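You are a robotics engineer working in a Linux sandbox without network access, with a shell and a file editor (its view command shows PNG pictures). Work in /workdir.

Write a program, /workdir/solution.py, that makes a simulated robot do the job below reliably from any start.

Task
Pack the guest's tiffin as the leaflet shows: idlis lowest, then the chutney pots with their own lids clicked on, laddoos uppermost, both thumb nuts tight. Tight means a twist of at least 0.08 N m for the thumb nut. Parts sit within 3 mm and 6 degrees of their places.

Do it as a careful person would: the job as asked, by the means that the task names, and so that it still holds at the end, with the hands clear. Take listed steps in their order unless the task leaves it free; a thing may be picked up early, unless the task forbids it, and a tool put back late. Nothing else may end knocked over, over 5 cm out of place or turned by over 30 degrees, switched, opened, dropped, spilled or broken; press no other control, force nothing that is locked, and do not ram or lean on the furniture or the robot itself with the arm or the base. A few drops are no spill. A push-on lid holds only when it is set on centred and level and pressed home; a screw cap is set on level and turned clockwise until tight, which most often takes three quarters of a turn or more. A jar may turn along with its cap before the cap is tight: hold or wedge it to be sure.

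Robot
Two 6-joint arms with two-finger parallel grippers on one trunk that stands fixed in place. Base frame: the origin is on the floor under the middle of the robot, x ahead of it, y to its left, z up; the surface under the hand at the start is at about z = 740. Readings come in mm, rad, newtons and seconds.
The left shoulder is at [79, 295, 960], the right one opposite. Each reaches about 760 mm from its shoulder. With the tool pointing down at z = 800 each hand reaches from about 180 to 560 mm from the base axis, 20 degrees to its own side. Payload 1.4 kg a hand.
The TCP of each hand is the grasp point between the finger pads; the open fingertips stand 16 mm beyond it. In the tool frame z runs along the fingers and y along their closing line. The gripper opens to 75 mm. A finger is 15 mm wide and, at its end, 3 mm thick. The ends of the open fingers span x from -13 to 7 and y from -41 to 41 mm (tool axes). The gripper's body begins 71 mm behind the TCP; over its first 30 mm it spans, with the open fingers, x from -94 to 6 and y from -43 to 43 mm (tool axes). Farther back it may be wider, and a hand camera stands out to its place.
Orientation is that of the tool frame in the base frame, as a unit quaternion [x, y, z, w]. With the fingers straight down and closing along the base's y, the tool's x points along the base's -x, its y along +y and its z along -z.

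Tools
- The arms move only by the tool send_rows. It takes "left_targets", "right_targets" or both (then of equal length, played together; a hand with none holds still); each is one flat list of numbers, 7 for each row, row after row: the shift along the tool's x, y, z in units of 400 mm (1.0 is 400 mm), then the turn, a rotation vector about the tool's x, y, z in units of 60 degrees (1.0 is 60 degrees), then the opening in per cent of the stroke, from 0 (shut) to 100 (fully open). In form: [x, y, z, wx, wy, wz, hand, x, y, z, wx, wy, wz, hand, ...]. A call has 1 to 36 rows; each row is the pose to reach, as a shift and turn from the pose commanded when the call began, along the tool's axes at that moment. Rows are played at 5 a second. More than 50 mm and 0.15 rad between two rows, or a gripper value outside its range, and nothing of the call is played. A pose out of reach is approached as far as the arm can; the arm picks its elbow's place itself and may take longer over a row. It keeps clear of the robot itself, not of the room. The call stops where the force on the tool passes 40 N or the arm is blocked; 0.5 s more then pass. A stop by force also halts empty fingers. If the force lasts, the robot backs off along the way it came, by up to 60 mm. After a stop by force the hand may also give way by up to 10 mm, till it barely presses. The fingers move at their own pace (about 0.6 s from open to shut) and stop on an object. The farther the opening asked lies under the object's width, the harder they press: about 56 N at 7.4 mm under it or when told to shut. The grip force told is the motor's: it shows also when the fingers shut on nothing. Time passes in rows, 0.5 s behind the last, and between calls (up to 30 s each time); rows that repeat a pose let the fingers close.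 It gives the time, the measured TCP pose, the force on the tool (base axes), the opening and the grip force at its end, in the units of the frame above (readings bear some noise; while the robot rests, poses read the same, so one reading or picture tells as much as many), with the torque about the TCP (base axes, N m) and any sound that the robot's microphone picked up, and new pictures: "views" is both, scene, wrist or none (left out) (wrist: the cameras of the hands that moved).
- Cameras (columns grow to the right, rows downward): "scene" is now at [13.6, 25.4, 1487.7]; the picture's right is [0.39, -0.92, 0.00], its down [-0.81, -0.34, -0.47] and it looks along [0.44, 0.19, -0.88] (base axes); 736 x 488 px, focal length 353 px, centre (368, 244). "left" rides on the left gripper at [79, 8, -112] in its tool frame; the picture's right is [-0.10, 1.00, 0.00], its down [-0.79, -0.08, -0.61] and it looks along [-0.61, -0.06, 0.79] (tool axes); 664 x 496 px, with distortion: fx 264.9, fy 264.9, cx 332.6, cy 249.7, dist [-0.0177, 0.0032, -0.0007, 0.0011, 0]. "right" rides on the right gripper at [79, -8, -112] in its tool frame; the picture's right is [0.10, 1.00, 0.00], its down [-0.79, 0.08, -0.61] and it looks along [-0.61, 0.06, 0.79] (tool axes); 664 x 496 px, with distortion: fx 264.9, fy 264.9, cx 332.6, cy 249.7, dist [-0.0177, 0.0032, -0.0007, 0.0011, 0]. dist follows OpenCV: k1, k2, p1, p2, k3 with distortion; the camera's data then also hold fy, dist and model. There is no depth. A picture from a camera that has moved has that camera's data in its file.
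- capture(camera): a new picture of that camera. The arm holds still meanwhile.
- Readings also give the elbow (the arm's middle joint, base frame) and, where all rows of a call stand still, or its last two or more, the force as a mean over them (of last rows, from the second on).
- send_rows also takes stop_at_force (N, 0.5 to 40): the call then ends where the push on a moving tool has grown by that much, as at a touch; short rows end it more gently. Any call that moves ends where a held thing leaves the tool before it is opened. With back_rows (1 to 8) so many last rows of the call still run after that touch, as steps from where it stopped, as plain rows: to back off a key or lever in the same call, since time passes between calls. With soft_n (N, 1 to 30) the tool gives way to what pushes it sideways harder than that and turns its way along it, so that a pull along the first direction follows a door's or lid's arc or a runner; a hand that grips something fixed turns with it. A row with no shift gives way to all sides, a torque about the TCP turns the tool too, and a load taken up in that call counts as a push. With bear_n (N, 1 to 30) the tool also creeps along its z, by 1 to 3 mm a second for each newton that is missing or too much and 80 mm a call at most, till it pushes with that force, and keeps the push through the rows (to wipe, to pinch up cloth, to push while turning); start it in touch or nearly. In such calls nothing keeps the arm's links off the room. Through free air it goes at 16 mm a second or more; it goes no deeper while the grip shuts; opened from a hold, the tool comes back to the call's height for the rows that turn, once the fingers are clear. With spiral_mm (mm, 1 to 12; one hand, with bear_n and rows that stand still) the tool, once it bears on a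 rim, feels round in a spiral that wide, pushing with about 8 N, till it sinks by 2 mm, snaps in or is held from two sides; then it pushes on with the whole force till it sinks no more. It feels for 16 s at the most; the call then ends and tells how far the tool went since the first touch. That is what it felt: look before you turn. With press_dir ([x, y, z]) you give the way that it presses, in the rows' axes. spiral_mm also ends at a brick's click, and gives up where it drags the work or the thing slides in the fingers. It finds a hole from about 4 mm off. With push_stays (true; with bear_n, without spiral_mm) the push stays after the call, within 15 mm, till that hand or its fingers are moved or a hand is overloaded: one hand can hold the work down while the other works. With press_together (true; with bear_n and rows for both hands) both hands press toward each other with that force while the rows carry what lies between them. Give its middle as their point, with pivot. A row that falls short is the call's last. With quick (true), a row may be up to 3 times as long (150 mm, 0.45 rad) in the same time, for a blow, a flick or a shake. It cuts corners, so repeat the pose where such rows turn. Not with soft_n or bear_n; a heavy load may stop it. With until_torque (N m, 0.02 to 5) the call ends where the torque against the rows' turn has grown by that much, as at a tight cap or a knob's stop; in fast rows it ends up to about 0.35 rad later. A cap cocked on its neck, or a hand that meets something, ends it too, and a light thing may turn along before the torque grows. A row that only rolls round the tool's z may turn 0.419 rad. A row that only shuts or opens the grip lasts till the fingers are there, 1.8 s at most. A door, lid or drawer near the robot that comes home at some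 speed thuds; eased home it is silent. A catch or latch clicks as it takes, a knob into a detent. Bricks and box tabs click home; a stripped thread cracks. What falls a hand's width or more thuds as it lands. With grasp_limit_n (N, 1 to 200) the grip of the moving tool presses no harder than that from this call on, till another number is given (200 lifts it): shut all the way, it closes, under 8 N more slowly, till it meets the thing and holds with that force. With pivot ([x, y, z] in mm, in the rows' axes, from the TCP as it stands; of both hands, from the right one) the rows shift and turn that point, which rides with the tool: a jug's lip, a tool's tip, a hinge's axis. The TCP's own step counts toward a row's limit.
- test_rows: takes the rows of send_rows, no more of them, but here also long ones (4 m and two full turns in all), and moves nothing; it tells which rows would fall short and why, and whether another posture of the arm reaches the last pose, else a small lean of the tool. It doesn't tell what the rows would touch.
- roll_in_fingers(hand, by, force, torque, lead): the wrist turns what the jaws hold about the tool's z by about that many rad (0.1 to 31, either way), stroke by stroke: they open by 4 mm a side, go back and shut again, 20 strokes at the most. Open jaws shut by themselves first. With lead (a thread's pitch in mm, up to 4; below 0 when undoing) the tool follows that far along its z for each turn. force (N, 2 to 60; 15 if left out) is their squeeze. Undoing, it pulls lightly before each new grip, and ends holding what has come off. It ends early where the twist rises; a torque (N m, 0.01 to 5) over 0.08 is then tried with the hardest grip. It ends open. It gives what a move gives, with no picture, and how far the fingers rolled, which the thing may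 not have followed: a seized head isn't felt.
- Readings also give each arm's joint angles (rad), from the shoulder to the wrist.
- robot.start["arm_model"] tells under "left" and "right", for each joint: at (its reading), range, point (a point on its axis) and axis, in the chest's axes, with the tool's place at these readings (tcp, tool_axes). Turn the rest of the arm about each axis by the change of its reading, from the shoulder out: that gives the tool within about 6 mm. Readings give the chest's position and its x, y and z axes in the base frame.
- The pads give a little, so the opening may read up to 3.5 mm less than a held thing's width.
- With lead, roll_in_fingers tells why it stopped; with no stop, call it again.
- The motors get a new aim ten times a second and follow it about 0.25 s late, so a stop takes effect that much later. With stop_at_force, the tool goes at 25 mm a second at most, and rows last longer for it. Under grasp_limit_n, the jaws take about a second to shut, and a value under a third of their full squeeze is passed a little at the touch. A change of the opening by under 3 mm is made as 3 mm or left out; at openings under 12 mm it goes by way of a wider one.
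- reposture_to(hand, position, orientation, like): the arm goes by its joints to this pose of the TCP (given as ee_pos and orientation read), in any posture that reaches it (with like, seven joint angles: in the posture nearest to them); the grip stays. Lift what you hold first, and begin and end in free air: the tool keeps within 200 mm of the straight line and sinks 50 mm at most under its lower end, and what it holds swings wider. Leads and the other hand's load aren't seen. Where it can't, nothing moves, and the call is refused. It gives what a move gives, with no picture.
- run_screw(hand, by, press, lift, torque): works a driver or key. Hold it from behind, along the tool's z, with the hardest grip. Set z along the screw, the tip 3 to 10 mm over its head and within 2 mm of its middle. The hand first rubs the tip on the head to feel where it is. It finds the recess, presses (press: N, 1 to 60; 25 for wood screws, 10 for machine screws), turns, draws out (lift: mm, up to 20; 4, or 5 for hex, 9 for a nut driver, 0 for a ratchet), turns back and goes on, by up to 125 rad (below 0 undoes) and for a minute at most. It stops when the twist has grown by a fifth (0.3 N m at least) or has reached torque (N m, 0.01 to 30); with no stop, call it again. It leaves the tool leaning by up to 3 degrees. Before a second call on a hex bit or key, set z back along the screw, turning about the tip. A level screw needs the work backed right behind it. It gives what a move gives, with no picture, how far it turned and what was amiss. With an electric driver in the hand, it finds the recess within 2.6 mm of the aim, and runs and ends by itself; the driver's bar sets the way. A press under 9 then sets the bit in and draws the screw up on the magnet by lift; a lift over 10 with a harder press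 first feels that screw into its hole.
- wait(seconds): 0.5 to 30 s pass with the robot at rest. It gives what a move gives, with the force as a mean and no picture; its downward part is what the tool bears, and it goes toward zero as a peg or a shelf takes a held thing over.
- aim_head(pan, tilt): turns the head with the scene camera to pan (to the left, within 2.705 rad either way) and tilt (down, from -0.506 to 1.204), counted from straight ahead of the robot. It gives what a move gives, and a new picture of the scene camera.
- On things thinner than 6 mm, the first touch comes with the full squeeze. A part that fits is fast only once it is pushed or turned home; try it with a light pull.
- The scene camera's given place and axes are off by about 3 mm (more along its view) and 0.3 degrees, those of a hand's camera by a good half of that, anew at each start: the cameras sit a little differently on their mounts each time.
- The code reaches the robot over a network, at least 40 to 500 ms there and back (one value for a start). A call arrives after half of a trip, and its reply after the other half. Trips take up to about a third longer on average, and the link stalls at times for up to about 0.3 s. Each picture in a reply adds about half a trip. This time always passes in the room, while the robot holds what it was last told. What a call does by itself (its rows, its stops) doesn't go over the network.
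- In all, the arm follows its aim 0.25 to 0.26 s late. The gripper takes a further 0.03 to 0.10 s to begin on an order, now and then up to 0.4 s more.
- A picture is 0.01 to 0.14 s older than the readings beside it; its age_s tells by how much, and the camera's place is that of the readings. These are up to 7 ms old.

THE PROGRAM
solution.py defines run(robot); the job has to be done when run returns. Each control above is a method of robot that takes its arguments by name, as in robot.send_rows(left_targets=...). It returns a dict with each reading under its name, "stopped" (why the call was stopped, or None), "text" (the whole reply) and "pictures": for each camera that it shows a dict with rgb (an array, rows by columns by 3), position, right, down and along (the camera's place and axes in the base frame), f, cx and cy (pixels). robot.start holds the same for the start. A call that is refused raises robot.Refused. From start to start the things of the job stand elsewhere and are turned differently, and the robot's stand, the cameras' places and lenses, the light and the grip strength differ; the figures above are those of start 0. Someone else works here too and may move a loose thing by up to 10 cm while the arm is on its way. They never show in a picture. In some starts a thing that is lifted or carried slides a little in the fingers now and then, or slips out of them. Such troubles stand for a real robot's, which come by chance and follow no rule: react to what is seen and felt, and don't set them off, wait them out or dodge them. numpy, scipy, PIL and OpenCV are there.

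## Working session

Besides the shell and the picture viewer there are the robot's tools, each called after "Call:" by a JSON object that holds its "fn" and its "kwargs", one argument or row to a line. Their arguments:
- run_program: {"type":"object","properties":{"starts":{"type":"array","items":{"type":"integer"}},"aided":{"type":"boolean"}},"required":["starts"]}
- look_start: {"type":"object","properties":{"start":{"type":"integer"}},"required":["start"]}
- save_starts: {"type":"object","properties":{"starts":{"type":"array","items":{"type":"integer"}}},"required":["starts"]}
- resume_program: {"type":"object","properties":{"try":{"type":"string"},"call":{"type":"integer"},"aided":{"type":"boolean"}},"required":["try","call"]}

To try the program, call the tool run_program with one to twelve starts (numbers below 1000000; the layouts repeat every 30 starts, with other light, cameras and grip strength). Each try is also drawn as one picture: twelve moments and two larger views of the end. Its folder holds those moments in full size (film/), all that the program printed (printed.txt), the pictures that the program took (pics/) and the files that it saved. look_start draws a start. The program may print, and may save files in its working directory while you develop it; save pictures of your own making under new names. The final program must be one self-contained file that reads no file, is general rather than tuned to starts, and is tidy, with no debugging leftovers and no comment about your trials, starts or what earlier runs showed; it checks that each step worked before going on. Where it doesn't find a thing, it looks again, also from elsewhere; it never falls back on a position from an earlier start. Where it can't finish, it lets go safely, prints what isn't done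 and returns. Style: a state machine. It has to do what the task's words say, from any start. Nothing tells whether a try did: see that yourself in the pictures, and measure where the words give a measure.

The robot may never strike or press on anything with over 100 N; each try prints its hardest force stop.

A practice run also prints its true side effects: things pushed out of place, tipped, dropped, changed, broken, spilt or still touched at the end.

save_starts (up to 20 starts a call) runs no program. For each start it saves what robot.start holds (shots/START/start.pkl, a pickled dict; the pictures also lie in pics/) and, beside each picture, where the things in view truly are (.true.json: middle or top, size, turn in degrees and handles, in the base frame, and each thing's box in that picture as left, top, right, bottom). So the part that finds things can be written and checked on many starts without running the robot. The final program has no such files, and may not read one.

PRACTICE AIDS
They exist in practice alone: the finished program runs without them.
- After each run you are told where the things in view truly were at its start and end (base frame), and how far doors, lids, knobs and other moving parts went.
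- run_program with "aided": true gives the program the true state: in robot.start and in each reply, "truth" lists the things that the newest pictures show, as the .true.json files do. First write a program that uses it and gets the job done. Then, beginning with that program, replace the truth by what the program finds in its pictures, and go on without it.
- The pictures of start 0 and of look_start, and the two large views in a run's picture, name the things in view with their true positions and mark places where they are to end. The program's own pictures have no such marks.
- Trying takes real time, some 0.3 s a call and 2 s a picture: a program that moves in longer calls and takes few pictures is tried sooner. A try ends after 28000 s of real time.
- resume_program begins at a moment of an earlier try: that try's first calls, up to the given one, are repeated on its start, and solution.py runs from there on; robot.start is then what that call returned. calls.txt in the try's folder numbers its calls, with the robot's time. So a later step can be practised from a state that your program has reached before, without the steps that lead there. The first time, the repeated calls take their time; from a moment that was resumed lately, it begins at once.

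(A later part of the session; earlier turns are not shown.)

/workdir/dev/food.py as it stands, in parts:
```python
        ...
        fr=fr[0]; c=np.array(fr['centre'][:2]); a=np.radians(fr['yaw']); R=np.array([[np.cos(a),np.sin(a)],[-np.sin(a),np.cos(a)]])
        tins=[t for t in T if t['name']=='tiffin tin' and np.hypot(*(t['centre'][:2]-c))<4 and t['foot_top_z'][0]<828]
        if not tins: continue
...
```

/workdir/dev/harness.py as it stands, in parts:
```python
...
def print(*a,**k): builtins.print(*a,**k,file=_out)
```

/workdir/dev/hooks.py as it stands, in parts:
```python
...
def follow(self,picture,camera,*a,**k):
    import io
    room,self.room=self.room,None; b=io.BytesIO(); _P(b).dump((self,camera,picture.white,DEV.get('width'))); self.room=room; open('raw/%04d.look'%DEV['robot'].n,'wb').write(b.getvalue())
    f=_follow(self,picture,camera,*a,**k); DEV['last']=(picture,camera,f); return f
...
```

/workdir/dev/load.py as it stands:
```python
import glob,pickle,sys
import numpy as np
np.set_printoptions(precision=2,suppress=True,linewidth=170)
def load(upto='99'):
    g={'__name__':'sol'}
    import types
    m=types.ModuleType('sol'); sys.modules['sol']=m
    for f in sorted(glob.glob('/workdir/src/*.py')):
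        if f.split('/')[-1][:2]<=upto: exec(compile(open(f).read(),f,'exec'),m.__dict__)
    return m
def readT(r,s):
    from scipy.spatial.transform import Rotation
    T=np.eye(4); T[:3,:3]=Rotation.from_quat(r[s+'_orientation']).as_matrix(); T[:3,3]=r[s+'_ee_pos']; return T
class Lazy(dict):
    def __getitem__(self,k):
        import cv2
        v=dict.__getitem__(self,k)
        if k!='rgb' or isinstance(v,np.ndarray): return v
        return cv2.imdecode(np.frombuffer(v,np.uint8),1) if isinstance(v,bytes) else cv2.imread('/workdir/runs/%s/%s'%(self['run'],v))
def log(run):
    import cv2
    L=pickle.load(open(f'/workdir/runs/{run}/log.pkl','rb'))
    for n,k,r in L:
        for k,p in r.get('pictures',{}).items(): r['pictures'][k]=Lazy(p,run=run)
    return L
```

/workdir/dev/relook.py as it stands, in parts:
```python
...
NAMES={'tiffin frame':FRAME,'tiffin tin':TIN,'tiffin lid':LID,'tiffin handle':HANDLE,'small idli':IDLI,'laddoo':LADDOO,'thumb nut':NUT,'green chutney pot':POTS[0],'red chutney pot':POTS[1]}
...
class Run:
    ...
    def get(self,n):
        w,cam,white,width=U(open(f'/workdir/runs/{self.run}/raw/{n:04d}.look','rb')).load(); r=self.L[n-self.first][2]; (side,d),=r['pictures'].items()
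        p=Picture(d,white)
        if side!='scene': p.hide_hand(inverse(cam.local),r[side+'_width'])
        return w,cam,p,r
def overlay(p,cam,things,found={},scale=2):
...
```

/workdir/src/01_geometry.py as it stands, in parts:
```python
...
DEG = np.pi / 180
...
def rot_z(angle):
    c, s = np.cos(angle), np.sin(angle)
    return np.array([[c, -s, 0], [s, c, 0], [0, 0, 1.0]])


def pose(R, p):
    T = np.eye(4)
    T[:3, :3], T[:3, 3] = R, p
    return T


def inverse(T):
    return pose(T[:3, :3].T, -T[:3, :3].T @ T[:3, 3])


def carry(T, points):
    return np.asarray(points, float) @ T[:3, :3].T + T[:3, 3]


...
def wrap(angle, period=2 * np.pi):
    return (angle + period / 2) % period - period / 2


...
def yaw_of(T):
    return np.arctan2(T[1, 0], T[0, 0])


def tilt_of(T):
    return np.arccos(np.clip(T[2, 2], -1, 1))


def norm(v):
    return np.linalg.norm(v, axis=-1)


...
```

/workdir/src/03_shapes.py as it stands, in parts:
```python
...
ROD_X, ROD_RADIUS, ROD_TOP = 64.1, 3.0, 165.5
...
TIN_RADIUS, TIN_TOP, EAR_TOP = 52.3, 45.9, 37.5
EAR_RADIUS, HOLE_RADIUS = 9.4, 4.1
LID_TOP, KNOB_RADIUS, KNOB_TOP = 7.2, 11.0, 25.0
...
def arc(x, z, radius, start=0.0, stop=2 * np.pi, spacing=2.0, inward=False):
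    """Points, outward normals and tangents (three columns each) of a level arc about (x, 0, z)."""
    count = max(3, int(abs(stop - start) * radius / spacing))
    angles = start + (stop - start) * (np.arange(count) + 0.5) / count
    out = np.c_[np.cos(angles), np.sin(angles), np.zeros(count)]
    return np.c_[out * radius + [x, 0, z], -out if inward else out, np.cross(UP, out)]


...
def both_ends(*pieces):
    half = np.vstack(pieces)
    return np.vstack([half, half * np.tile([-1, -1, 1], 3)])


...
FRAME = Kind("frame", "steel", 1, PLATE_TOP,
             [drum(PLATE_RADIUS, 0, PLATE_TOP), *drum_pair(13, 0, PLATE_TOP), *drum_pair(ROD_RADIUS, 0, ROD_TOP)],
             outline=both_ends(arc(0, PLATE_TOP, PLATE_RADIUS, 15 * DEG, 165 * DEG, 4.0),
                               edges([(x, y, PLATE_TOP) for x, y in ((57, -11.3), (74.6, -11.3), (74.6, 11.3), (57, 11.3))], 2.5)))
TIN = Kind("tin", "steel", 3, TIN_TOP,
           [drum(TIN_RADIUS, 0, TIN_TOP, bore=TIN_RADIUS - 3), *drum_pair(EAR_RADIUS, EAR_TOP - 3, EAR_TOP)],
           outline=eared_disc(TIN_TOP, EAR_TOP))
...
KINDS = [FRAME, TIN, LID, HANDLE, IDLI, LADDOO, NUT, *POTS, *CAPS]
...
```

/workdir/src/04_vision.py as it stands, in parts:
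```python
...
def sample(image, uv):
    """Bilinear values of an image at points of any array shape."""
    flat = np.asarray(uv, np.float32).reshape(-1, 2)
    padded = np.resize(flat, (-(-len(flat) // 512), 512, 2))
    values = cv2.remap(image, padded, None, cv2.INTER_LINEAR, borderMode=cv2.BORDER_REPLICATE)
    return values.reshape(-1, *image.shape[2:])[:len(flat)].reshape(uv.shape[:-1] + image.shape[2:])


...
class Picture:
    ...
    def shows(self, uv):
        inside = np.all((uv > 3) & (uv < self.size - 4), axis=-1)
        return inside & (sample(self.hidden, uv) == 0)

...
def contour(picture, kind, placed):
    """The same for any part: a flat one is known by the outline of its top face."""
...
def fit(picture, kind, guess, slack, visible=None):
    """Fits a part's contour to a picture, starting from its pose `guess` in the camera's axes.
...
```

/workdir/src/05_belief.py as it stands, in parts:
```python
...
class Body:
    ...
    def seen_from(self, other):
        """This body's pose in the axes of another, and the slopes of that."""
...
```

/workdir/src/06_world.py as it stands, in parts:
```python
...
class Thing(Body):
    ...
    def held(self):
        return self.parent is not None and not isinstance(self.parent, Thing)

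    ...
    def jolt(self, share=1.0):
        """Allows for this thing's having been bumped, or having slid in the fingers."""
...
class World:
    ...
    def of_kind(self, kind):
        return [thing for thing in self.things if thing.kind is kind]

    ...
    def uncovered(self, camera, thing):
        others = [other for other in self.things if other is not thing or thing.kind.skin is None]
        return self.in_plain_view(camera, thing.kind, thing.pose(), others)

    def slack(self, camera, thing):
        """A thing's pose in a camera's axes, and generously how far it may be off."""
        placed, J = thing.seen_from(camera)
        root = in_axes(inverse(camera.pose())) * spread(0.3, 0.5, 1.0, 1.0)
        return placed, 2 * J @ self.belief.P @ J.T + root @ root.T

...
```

```bash
cd /workdir && export OMP_NUM_THREADS=1 && cat > /tmp/z.py <<'E'
import sys; sys.path.insert(0,'/workdir/dev')
from relook import *
ims=[]
for run,n in (('026_start40',128),('026_start44',113),('026_start56',112),('026_start37',130)):
    R=Run(run)
    import os
    while not os.path.exists(f'/workdir/runs/{run}/raw/{n:04d}.look'): n+=1
    w,cam,p,r=R.get(n); f=w.follow(p,cam); th=[t for t in w.things if t.held][0]
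    t=min([t for t in r['truth'] if t['name']=='tiffin tin'],key=lambda t:norm(th.pose()[:3,3]-t['centre']))
    print(run,n,carry(th.pose(),[0,0,23]).round(1),yaw_of(th.pose())/DEG,t['centre'],t['yaw'],w.of_kind(FRAME)[0].pose()[:3,3].round(1),yaw_of(w.of_kind(FRAME)[0].pose())/DEG,[(t['centre'],t['yaw']) for t in r['truth'] if t['name']=='tiffin frame'])
    uv=contour(p,TIN,th.seen_from(cam)[0])[1]; c=uv.mean(axis=0)
    im=overlay(p,cam,[th],f,scale=3); x,y=(c*3).astype(int); ims.append(im[y-240:y+240,x-360:x+380])
cv2.imwrite('/tmp/m.png',np.vstack([np.hstack(ims[:2]),np.hstack(ims[2:])])[:,:,::-1])
E
python3 /tmp/z.py
```

```text
026_start40 128 [320.2 -59.4 897.1] -90.06778123538484 [317.0, -62.0, 895.0] 88.0 [319.7 -59.1 740.1] 89.7936715747861 [([320.0, -61.0, 823.0], 90.0)]
026_start44 113 [339.5 -40.3 894.9] -104.67841044778874 [338.0, -40.0, 892.0] 76.0 [340.  -40.6 740.1] 75.0439990267803 [([338.0, -38.0, 823.0], -105.0)]
026_start56 112 [318.9  11.3 897.2] -89.57277501511189 [317.0, 11.0, 895.0] 90.0 [319.7  11.3 740.1] 90.40565052645023 [([319.0, 12.0, 823.0], -89.0)]
026_start37 131 [368.2 -19.9 896.4] 74.77881865142025 [367.0, -22.0, 894.0] -105.0 [369.2 -19.4 740.1] 74.70203613593469 [([367.0, -20.0, 823.0], 74.0)]
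```

View /tmp/m.png

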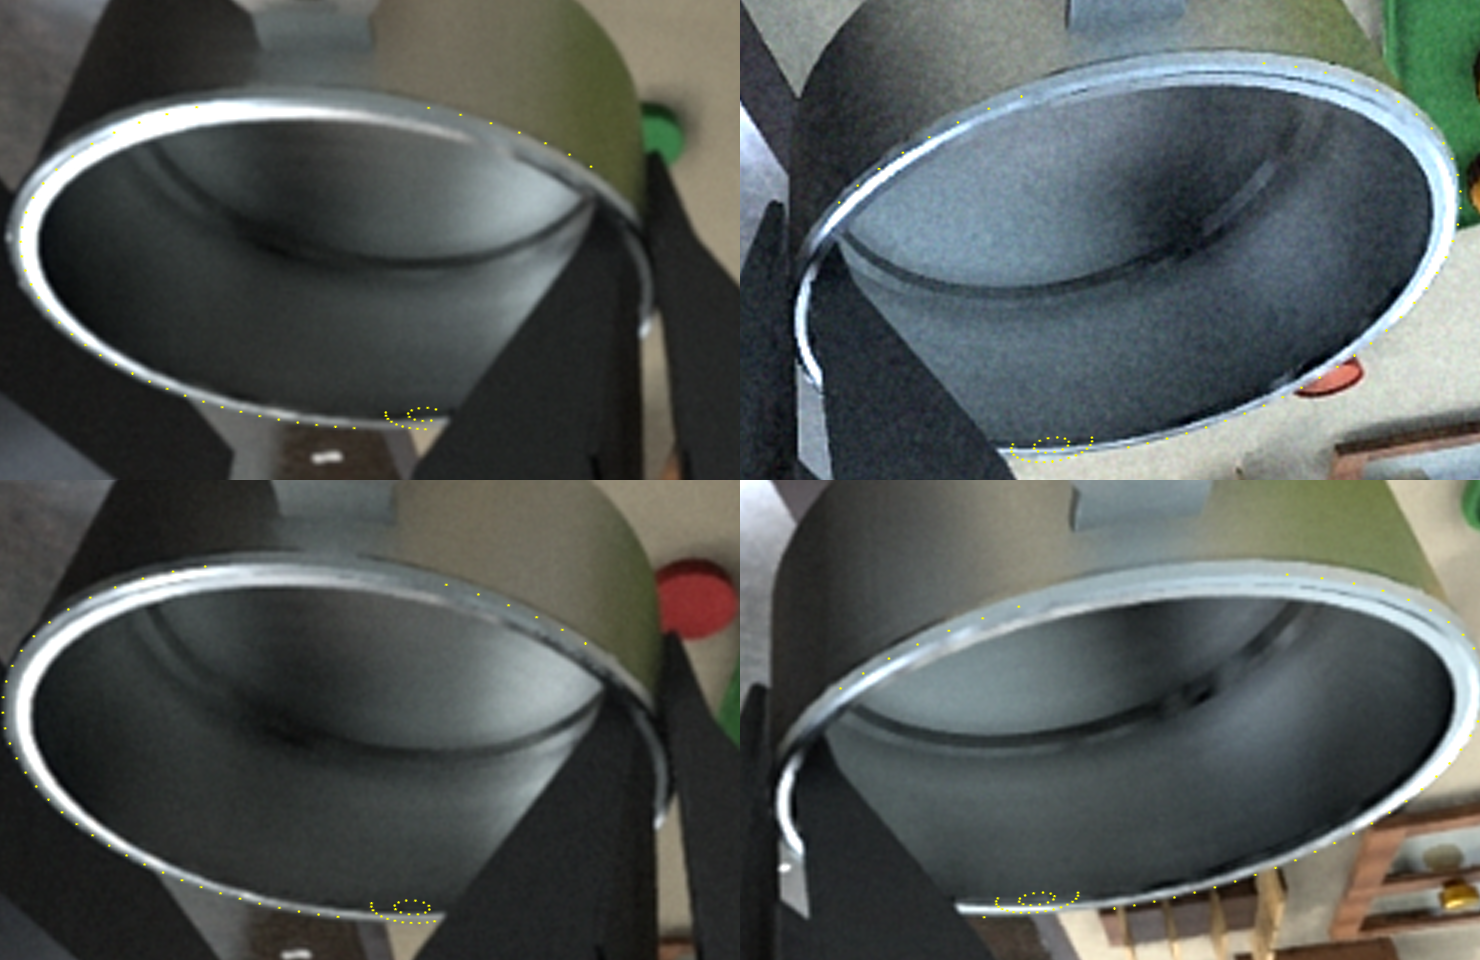

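```bash
cd /workdir && cat > dev/zbias.py <<'E'
import sys,re,glob,collections,numpy as np
H={'tin':45.9,'lid':25,'handle':43,'idli':20,'laddoo':31,'thumb nut':12,'green pot':28,'red pot':28,'frame':165.5}
S=collections.defaultdict(lambda:collections.defaultdict(list))
for d in sorted(glob.glob('runs/%s_*'%sys.argv[1])):
    for l in open(d+'/out.txt'):
        m=re.match(r'\s+#\d+ look \d+ ([a-z ]+) [\d.]+/[\d.]+ \[(.*?)\] yaw \S+ tilt (\S+) \| truth \[(.*?)\] yaw \S+ tilt (\S+) z \[(.*?), (.*?)\] inhand',l)
        if m and m[1] in H:
            z=float(m[2].split()[2])
            if z>800: S[m[1]][d.split('start')[1]].append(z+H[m[1]]/2-(float(m[6])+float(m[7]))/2)
for k,v in S.items(): print(k,' '.join('%s:%.1f±%.1f'%(r,np.mean(x),np.std(x)) for r,x in v.items()))
E
python3 dev/zbias.py 026; sed -n 1,60p dev/ba.py | cut -c1-160 | head -20
```

```text
tin 30:1.7±0.4 31:0.6±0.9 33:1.7±0.3 37:2.0±0.7 40:2.2±0.5 44:2.4±0.3 49:1.8±0.7 50:1.7±0.7 52:1.4±0.6 53:1.9±0.7 56:1.4±0.6 59:1.7±0.6
lid 30:2.2±0.3 33:2.4±0.4 37:2.9±0.2 44:2.5±0.2 49:2.9±0.2 50:2.6±0.4 52:2.3±0.3 59:3.0±0.2
thumb nut 30:0.1±0.4 37:-0.3±0.7 44:1.6±0.3 50:1.1±0.5 52:1.0±0.6
idli 31:-0.2±0.4 40:0.4±1.3 53:0.1±0.3 56:0.3±0.5
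laddoo 31:0.6±0.3 53:1.2±0.5 56:1.6±0.9
green pot 33:0.6±0.3 50:1.0±0.0 59:0.9±0.0
red pot 33:0.9±0.1 59:1.2±0.2
handle 37:-0.2±0.7 44:1.3±0.1 50:1.4±0.2 52:0.1±0.3 53:1.4±0.0
from replay import *
def basis(kind,P,N=None):
    r=np.hypot(P[:,0],P[:,1]); out=np.c_[P[:,:2]/r[:,None],0*r]; Z=np.tile(UP,(len(P),1)); sx=np.sign(P[:,:1])*[1,0,0]
    e=P-np.c_[np.sign(P[:,0])*ROD_X,0*r,P[:,2]]; re=norm(e); eo=e/re[:,None]
    n=kind.name.replace('green ','').replace('red ',''); M=lambda m:m[:,None]
    hole=np.abs(re-HOLE_RADIUS)<0.05
    if kind in (TIN,LID):
        rim=np.abs(r-TIN_RADIUS)<0.01; ear=~rim&~hole
        return {n+' rim r':out*M(rim),n+' rim z':Z*M(rim),n+' ear r':eo*M(ear),n+' ear z':Z*M(ear),n+' hole z':Z*M(hole),n+' hole r':eo*M(hole),n+' ear x':sx*M(
    if kind is FRAME:
        rim=np.abs(r-PLATE_RADIUS)<0.01; end=~rim&(np.abs(P[:,0])>np.abs(P[:,0]).max()-0.01); side=~rim&~end
        return {n+' r':out*M(rim),n+' z':Z*M(rim),n+' tab z':Z*M(~rim),n+' tab x':sx*M(end),n+' tab y':np.sign(P[:,1:2])*[0,1,0]*M(side)}
    if kind is HANDLE:
        end=~hole&(np.abs(P[:,0])>74.5); side=~hole&~end
        return {n+' z':Z*M(~hole),n+' hole z':Z*M(hole),n+' x':sx*M(end),n+' y':np.sign(P[:,1:2])*[0,1,0]*M(side),n+' hole r':eo*M(hole),n+' hole x':sx*M(hole)}
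    f=(P[:,2]-kind.skin[:,2].min())/np.ptp(kind.skin[:,2])
    return {n+' r low':out*M(1-f),n+' r high':out*M(f),n+' z low':Z*M(1-f),n+' z high':Z*M(f)}
idx={}; N=2600; A=np.zeros((N,N)); b=np.zeros(N); tot=[]
def col(k,sig):
    if k not in idx: idx[k]=len(idx); A[idx[k],idx[k]]+=1/sig**2
```

```bash
cd /workdir && export OMP_NUM_THREADS=1 && cat > dev/ba2.py <<'E'
import sys,glob,re,os; sys.path.insert(0,'/workdir/dev')
from relook import *
np.set_printoptions(precision=2,suppress=True,linewidth=170)
# collect the held looks of flat parts once
D=[]
for d in sorted(glob.glob('runs/026_*')):
    run=d.split('/')[1]; R=Run(run); cnt={}
    for l in open(d+'/out.txt'):
        if '==' in l: cnt={}
        m=re.match(r'\s+#(\d+) look \d+ (tin|lid|handle|thumb nut) \S+ \[(.*?)\] .*inhand',l)
        if not m or float(m[3].split()[2])<860: continue
        cnt[m[2]]=cnt.get(m[2],0)+1
        if cnt[m[2]]>3: continue
        n=int(m[1]); w,cam,p,r=R.get(n); f=w.follow(p,cam); th=[t for t in w.things if t.held][0]
        off=[]
        for o in w.things:
            T=[t for t in r['truth'] if NAMES.get(t['name']) is o.kind]
            if T and o in f and o.loose:
                c=carry(o.pose(),[0,0,o.kind.height/2]); t=min(T,key=lambda t:norm(c-t['centre']))
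                if norm(c-t['centre'])<8 and norm(c[:2]-th.pose()[:2,3])<300: off.append(c[:2]-t['centre'][:2])
        T=[t for t in r['truth'] if NAMES.get(t['name']) is th.kind]
        if not T or len(off)<3: continue
        t=min(T,key=lambda t:norm(th.pose()[:3,3]-t['centre']))
        if norm(th.pose()[:2,3]-t['centre'][:2])<10: D.append((run,n,th.kind.name,cam.pose(),th.pose(),np.mean(off,axis=0),t))
pickle.dump(D,open('/tmp/held.pkl','wb')); print(len(D),{k[2]:k[6]['size'] for k in D})
E
time python3 dev/ba2.py
```

```text
133 {'tin': [147.0, 105.0, 46.0], 'thumb nut': [24.0, 24.0, 12.0], 'lid': [147.0, 105.0, 25.0], 'handle': [150.0, 22.0, 43.0]}
real	1m15.931s
user	1m15.459s
sys	0m0.293s
```

```bash
cd /workdir && export OMP_NUM_THREADS=1 && cat > dev/ba3.py <<'E'
import sys,glob,re,os; sys.path.insert(0,'/workdir/dev')
from relook import *
np.set_printoptions(precision=2,suppress=True,linewidth=170)
D=pickle.load(open('/tmp/held.pkl','rb')); runs={}
name=sys.argv[1]; kind={k.name:k for k in KINDS}[name]
seg=dict(rim=np.vstack([arc(0,TIN_TOP if name=='tin' else LID_TOP,52.5,spacing=3)]),
  ear=both_ends(arc(ROD_X,EAR_TOP if name=='tin' else LID_TOP,9.5,-110*DEG,110*DEG)),hole=both_ends(arc(ROD_X,EAR_TOP if name=='tin' else LID_TOP,HOLE_RADIUS,inward=True)))
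if name=='tin': seg['inner']=arc(0,TIN_TOP,48.5,spacing=3,inward=True)
ims=[]; out={}
for run,n,k,lens,est,off,t in D:
    if k!=name: continue
    if run not in runs: runs={run:Run(run)}
    w,cam,p,r=runs[run].get(n)
    c=np.r_[t['centre'][:2]+off,np.mean(t['foot_top_z'])]
    T=est.copy(); T[:3,:3]=rot_z(wrap(t['yaw']*DEG-yaw_of(est),np.pi))@est[:3,:3]; T[:3,3]=c-T[:3,2]*kind.height/2
    Z=inverse(lens)@T; eye=carry(inverse(T),lens[:3,3]); a0=np.arctan2(eye[1],eye[0])
    for s,o in seg.items():
        kk=replace(kind,outline=o); P,uv,nn=contour(p,kk,Z); ok=p.shows(uv)&p.shows(uv+3*nn)
        if s in('ear','hole') and name=='tin': ok&=P[:,0]*eye[0]>0
        offs=np.arange(-6,6.1,0.5); prof=sample(p.colours,uv[:,None]+offs[:,None]*nn[:,None]); g=norm(prof[:,2:]-prof[:,:-2]); g/=g.max(axis=1,keepdims=True)+10
        a=np.degrees(np.abs(wrap(np.arctan2(o[:,4],o[:,3])-a0+(np.pi if s in('hole','inner') else 0))))
        for i in np.where(ok)[0]: out.setdefault((s,int(a[i]//36),int(P[i,0]*eye[0]>0) if s in('ear','hole') else 0),[]).append(g[i])
for k in sorted(out):
    g=np.mean(out[k],axis=0); print(k,len(out[k]),' '.join('%2d'%(v*100) for v in g))
print('offs',np.arange(-5.5,5.6,0.5))
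E
python3 dev/ba3.py tin; python3 dev/ba3.py lid
```

```text
('ear', 0, 1) 520  6  6  7  9 11 13 15 18 22 26 31 34 35 34 32 29 26 25 23 23 23 24 23
('ear', 1, 1) 512  5  6  7  9 11 14 17 21 24 27 28 29 29 30 29 29 28 26 23 21 20 18 16
('ear', 2, 1) 444  5  6  7  9 11 13 15 17 19 21 23 25 27 28 27 26 25 22 20 17 14 11 10
('ear', 3, 1) 84  6  6  6  6  7  8 10 11 14 17 21 28 36 42 43 41 36 31 27 21 16 12  9
('ear', 4, 1) 6 22 22 19 15 14 12 11  9  8 10 17 29 38 42 39 36 34 35 36 34 29 25 23
('hole', 0, 1) 214  4  5  6  7 10 13 19 25 32 38 40 40 38 33 29 24 20 17 14 12 11 11 10
('hole', 1, 1) 201  7  9 11 14 16 19 22 24 25 27 28 30 31 31 30 28 24 20 16 13 10  8  8
('hole', 2, 1) 214  8 10 12 14 16 19 22 24 26 28 30 31 30 28 25 22 19 17 15 12 10  8  7
('hole', 3, 1) 201  6  8 10 13 16 20 24 26 28 29 31 32 34 34 33 30 26 22 19 15 11  9  8
('hole', 4, 1) 214  9  9 10 12 14 16 20 25 29 33 37 37 36 34 30 27 25 23 21 18 16 13 11
('inner', 0, 0) 1744 28 27 27 28 28 28 26 25 27 32 39 44 45 42 36 29 21 16 12  9  7  6  5
('inner', 1, 0) 908 25 25 27 29 32 35 39 43 46 47 46 43 38 31 24 16 11  7  4  3  2  2  2
('inner', 2, 0) 880 38 38 40 46 53 60 62 58 50 40 29 21 14  8  5  3  2  1  1  1  1  1  1
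('inner', 3, 0) 873 45 47 46 44 43 50 59 66 64 54 40 27 17 10  6  3  2  2  2  1  1  1  1
('inner', 4, 0) 1476 24 33 39 40 38 41 48 58 62 58 46 33 23 15 10  6  4  4  3  3  2  2  2
('rim', 0, 0) 1792 33 34 35 36 36 35 35 35 36 34 32 31 30 29 29 28 24 20 15 12  9  7  5
('rim', 1, 0) 951 35 32 30 30 31 32 34 38 41 44 46 45 42 38 33 28 23 19 15 12  9  7  6
('rim', 2, 0) 953 47 48 48 47 46 45 44 43 43 44 44 45 45 43 39 33 25 19 12  8  5  3  3
('rim', 3, 0) 949 10 15 23 34 45 56 62 63 57 48 41 40 43 48 48 42 32 22 14  8  5  3  3
('rim', 4, 0) 1518  4  5  7 11 17 25 36 50 61 63 57 45 39 38 42 39 31 22 14  9  7  6  6
offs [-5.5 -5.  -4.5 -4.  -3.5 -3.  -2.5 -2.  -1.5 -1.  -0.5  0.   0.5  1.   1.5  2.   2.5  3.   3.5  4.   4.5  5.   5.5]
('ear', 0, 0) 42  7 14 22 34 45 51 54 55 55 52 45 36 26 17 11  6  4  2  2  1  2  2  4
('ear', 0, 1) 118 10 14 19 24 30 33 36 38 38 38 37 35 33 29 24 19 16 13 10  9  9  9  9
('ear', 1, 0) 35  6  9 12 16 17 18 22 30 37 46 52 52 47 39 29 19 11  7  5  4  3  3  3
('ear', 1, 1) 94  8  8  9 12 15 18 22 24 26 28 29 32 34 35 37 36 32 28 22 17 13 10  9
('ear', 2, 0) 49 12 11 12 13 13 13 13 12 13 14 19 24 32 40 45 46 44 36 26 16  9  6  5
('ear', 2, 1) 77 11  8  7  7  8 11 13 14 13 11 11 12 14 18 24 32 39 42 41 36 29 23 18
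('ear', 3, 0) 61 18 21 27 33 33 29 22 14 10  8  7 10 16 25 36 48 54 53 44 33 22 14  9
('ear', 3, 1) 47 44 47 43 34 22 15 15 16 17 15 11  8  8 11 18 27 38 46 50 46 38 28 21
('ear', 4, 0) 88 21 26 33 39 43 43 37 26 17 16 17 18 19 24 33 43 52 53 47 37 24 14  8
('ear', 4, 1) 42 37 33 28 22 17 15 14 13 11  9  9 11 16 25 34 43 49 51 48 40 31 21 14
('hole', 0, 0) 33 42 44 45 42 36 27 19 12  7  5  5  6 11 20 32 42 47 46 42 35 28 21 12
('hole', 0, 1) 48 16 14 12 12 14 15 16 15 16 17 18 20 25 30 34 37 36 33 29 24 19 15 15
('hole', 1, 0) 45 20 15 12 11 12 12 13 13 12 12 14 18 25 31 38 43 45 43 38 31 26 20 14
('hole', 1, 1) 57 21 18 15 14 15 18 20 22 22 22 20 19 19 21 23 27 31 33 31 27 23 18 15
('hole', 2, 0) 32  8 10 12 13 15 19 21 22 21 21 23 23 26 29 33 36 33 26 19 17 18 19 19
('hole', 2, 1) 42 15 17 19 21 25 28 26 23 18 14 11 10 11 16 21 26 28 28 26 23 20 18 16
('hole', 3, 0) 45  7  8 13 24 35 43 45 40 32 33 38 39 35 30 24 19 16 12 11 13 14 17 18
('hole', 3, 1) 57 15 20 26 29 29 29 27 24 22 20 18 19 21 23 26 25 22 19 17 17 18 17 15
('hole', 4, 0) 36 10 17 28 41 55 63 62 50 37 29 28 27 24 19 13 10  8  7  8 10 13 16 20
('hole', 4, 1) 48 10 15 21 28 32 34 35 37 38 38 36 34 32 29 26 21 19 18 18 20 20 18 16
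('rim', 0, 0) 457 20 22 24 25 26 28 29 30 31 31 32 33 33 31 27 23 19 17 15 14 14 14 14
('rim', 1, 0) 456  9 10 12 14 17 21 26 31 36 40 41 39 36 34 30 25 20 16 13 12 12 11 11
('rim', 2, 0) 458  3  3  3  3  3  4  5  7 10 15 22 29 37 43 46 46 43 37 30 24 19 15 12
('rim', 3, 0) 337  2  3  3  2  2  3  3  3  3  4  7 12 21 32 43 52 56 53 46 37 28 21 16
('rim', 4, 0) 154 12  9  7  5  5  5  5  4  4  4  5  8 14 25 38 48 53 48 39 28 18 12  9
offs [-5.5 -5.  -4.5 -4.  -3.5 -3.  -2.5 -2.  -1.5 -1.  -0.5  0.   0.5  1.   1.5  2.   2.5  3.   3.5  4.   4.5  5.   5.5]
```

```bash
cd /workdir && export OMP_NUM_THREADS=1 && cat > dev/ba4.py <<'E'
import sys,glob,re,os; sys.path.insert(0,'/workdir/dev')
from relook import *
np.set_printoptions(precision=2,suppress=True,linewidth=170)
D=pickle.load(open('/tmp/held.pkl','rb')); runs={}
def model(ro,ri,zo=TIN_TOP,re=EAR_RADIUS,rh=HOLE_RADIUS,ze=EAR_TOP):
    o=[both_ends(arc(0,zo,ro,13*DEG,167*DEG,4.0),arc(ROD_X,ze,re,-110*DEG,110*DEG),arc(ROD_X,ze,rh,inward=True))]
    if ri: o.append(arc(0,TIN_TOP,ri,spacing=4,inward=True))
    return replace(TIN,outline=np.vstack(o))
V=eval(sys.argv[1]); E={k:[] for k in V}
for run,n,k,lens,est,off,t in D:
    if k!='tin': continue
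    if run not in runs: runs={run:Run(run)}
    w,cam,p,r=runs[run].get(n); th=[x for x in w.things if x.held][0]
    c=np.r_[t['centre'][:2]+off,np.mean(t['foot_top_z'])]
    T=est.copy(); T[:3,:3]=rot_z(wrap(t['yaw']*DEG-yaw_of(est),np.pi))@est[:3,:3]; T[:3,3]=c-T[:3,2]*23
    s=np.sign(carry(inverse(T),lens[:3,3])[0]); sy=np.sign(carry(inverse(T),lens[:3,3])[1]); H=np.array([[s*ROD_X,0,36],[-s*ROD_X,0,36]])
    th.jolt(0.5); placed,slack=w.slack(cam,th); vis=w.uncovered(cam,th)
    for v in V:
        f=fit(p,model(*v),placed,slack,vis)
        if f is None: continue
        F=lens@f.placed; e=(carry(F,H)-carry(T,H))@T[:3,:3]*[s,sy,1]
        E[v].append([e[:,0].mean(),e[0,1],e[1,1],e[:,2].mean(),f.support])
for v in V: e=np.array(E[v]); print(v,len(e),'along,near lat,far lat,z,sup: mean',e.mean(axis=0),'sd',e.std(axis=0),'max',np.abs(e).max(axis=0))
E
time python3 dev/ba4.py "[(52.3,0),(53,0),(52.3,49.6),(53,49.6),(53,49.2),(52.7,49.4,45.9,9.6)]"
```

```text
(52.3, 0) 86 along,near lat,far lat,z,sup: mean [1.18 0.21 1.58 1.79 0.9 ] sd [0.79 0.85 1.27 0.74 0.05] max [3.03 2.19 4.96 3.11 0.99]
(53, 0) 87 along,near lat,far lat,z,sup: mean [1.5  0.43 2.86 2.14 0.91] sd [0.77 0.77 1.57 0.65 0.05] max [3.38 2.8  6.87 3.24 0.99]
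(52.3, 49.6) 87 along,near lat,far lat,z,sup: mean [1.16 0.49 1.74 1.76 0.83] sd [0.67 0.86 0.96 0.59 0.04] max [2.65 2.91 3.51 3.33 0.9 ]
(53, 49.6) 87 along,near lat,far lat,z,sup: mean [1.85 0.76 2.85 2.26 0.88] sd [0.67 0.95 1.46 0.56 0.04] max [3.42 3.29 4.64 3.99 0.96]
(53, 49.2) 87 along,near lat,far lat,z,sup: mean [1.71 0.57 2.31 2.02 0.85] sd [0.71 0.74 1.24 0.53 0.05] max [3.32 2.6  4.   2.85 0.95]
(52.7, 49.4, 45.9, 9.6) 87 along,near lat,far lat,z,sup: mean [1.06 0.43 1.66 1.57 0.85] sd [0.62 0.79 0.92 0.55 0.04] max [2.65 2.41 3.27 3.55 0.94]
real	0m17.064s
user	0m16.905s
sys	0m0.152s
```

```bash
cd /workdir && export OMP_NUM_THREADS=1 && cat > dev/ba5.py <<'E'
import sys,glob,re,os; sys.path.insert(0,'/workdir/dev')
from relook import *
np.set_printoptions(precision=2,suppress=True,linewidth=170)
D=pickle.load(open('/tmp/held.pkl','rb')); runs={}; C=[]
def model(ro,zo,ri,zi,re,rh,ze,rx=ROD_X):
    o=[arc(rx,ze,re,-110*DEG,110*DEG),arc(rx,ze,rh,inward=True)]
    if ro>1: o.append(arc(0,zo,ro,13*DEG,167*DEG,4.0))
    if ri>1: o.append(arc(0,zi,ri,0,np.pi,spacing=4,inward=True))
    return replace(TIN,outline=both_ends(*o))
for run,n,k,lens,est,off,t in D:
    if k!='tin': continue
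    if run not in runs: runs={run:Run(run)}
    w,cam,p,r=runs[run].get(n); th=[x for x in w.things if x.held][0]; p.rgb=None
    c=np.r_[t['centre'][:2]+off,np.mean(t['foot_top_z'])]
    T=est.copy(); T[:3,:3]=rot_z(wrap(t['yaw']*DEG-yaw_of(est),np.pi))@est[:3,:3]; T[:3,3]=c-T[:3,2]*23
    s,sy=np.sign(carry(inverse(T),lens[:3,3])[:2]); th.jolt(0.5); placed,slack=w.slack(cam,th); vis=w.uncovered(cam,th); w.belief.P=None
    C.append((p,placed,slack,vis,lens,T,s,sy,t['tilt']))
def ev(v):
    E=[]; kind=model(*v)
    for p,placed,slack,vis,lens,T,s,sy,tl in C:
        f=fit(p,kind,placed,slack,vis); H=np.array([[s*ROD_X,0,36],[-s*ROD_X,0,36]])
        if f is None: E.append([3,3,3,3,0,0]); continue
        F=lens@f.placed; e=(carry(F,H)-carry(T,H))@T[:3,:3]*[s,sy,1]
        E.append([e[:,0].mean(),e[0,1],e[1,1],e[:,2].mean(),f.support,tilt_of(F)/DEG-tl])
    e=np.array(E); print(np.array(v),'mean',e.mean(axis=0),'sd',e.std(axis=0)[:4],'max',np.abs(e).max(axis=0)[:4],flush=True); return e
for v in eval(sys.argv[1]): ev(v)
E
time python3 dev/ba5.py "[(0,0,49.6,45.9,9.4,4.1,37.5),(0,0,49.2,45.9,9.4,4.1,37.5),(0,0,49.6,46.5,9.4,4.1,37.5),(0,0,49.6,45.9,9.7,4.1,37.5),(0,0,49.6,45.9,9.4,4.1,38.2),(0,0,49.6,45.9,9.4,4.4,37.5),(0,0,49.6,45.9,9.4,4.1,37.5,64.6),(51.3,45.9,49.6,45.9,9.4,4.1,37.5),(51.3,45.9,0,45.9,9.4,4.1,37.5),(52.8,44,49.6,45.9,9.4,4.1,37.5)]"
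```

```text
[ 0.   0.  49.6 45.9  9.4  4.1 37.5] mean [2.01 0.79 2.64 2.29 0.9  0.59] sd [0.64 0.92 1.44 0.53] max [3.36 3.37 4.78 4.21]
[ 0.   0.  49.2 45.9  9.4  4.1 37.5] mean [1.85 0.64 1.69 2.17 0.92 0.45] sd [0.66 0.8  1.15 0.45] max [3.26 2.83 3.62 3.04]
[ 0.   0.  49.6 46.5  9.4  4.1 37.5] mean [1.72 0.61 2.56 1.59 0.92 0.65] sd [0.62 0.81 1.32 0.49] max [3.2  2.78 4.48 2.8 ]
[ 0.   0.  49.6 45.9  9.7  4.1 37.5] mean [1.21 0.57 1.91 1.65 0.84 0.49] sd [0.63 0.84 1.24 0.64] max [2.43 3.27 4.3  3.6 ]
[ 0.   0.  49.6 45.9  9.4  4.1 38.2] mean [2.23 0.95 2.34 2.24 0.83 0.62] sd [0.74 1.14 2.21 0.66] max [3.83 4.3  5.29 4.42]
[ 0.   0.  49.6 45.9  9.4  4.4 37.5] mean [1.15 0.48 1.65 1.64 0.88 0.36] sd [0.63 0.89 1.56 0.74] max [2.47 2.98 6.07 3.74]
[ 0.   0.  49.6 45.9  9.4  4.1 37.5 64.6] mean [1.29 0.6  1.9  1.88 0.92 0.54] sd [0.64 0.77 1.24 0.47] max [2.67 2.8  3.68 2.85]
[51.3 45.9 49.6 45.9  9.4  4.1 37.5] mean [1.69 0.5  2.05 1.81 0.73 0.72] sd [0.91 0.84 2.31 0.86] max [3.51 2.87 7.59 3.51]
[51.3 45.9  0.  45.9  9.4  4.1 37.5] mean [1.39 0.5  1.29 1.78 0.81 0.81] sd [0.91 1.34 3.15 1.26] max [5.05 6.13 7.98 4.33]
[52.8 44.  49.6 45.9  9.4  4.1 37.5] mean [2.06 0.85 2.72 2.49 0.77 0.67] sd [0.72 0.94 1.44 0.74] max [3.68 3.41 5.14 4.68]
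real	0m38.218s
user	0m37.036s
sys	0m0.562s
```

```bash
cd /workdir && wc -l src/*.py
```

```text
   184 src/01_geometry.py
   197 src/03_shapes.py
   320 src/04_vision.py
   183 src/05_belief.py
   406 src/06_world.py
   401 src/07_planning.py
   168 src/08_arm.py
   258 src/09_skills.py
   310 src/10_job.py
  2427 total
```

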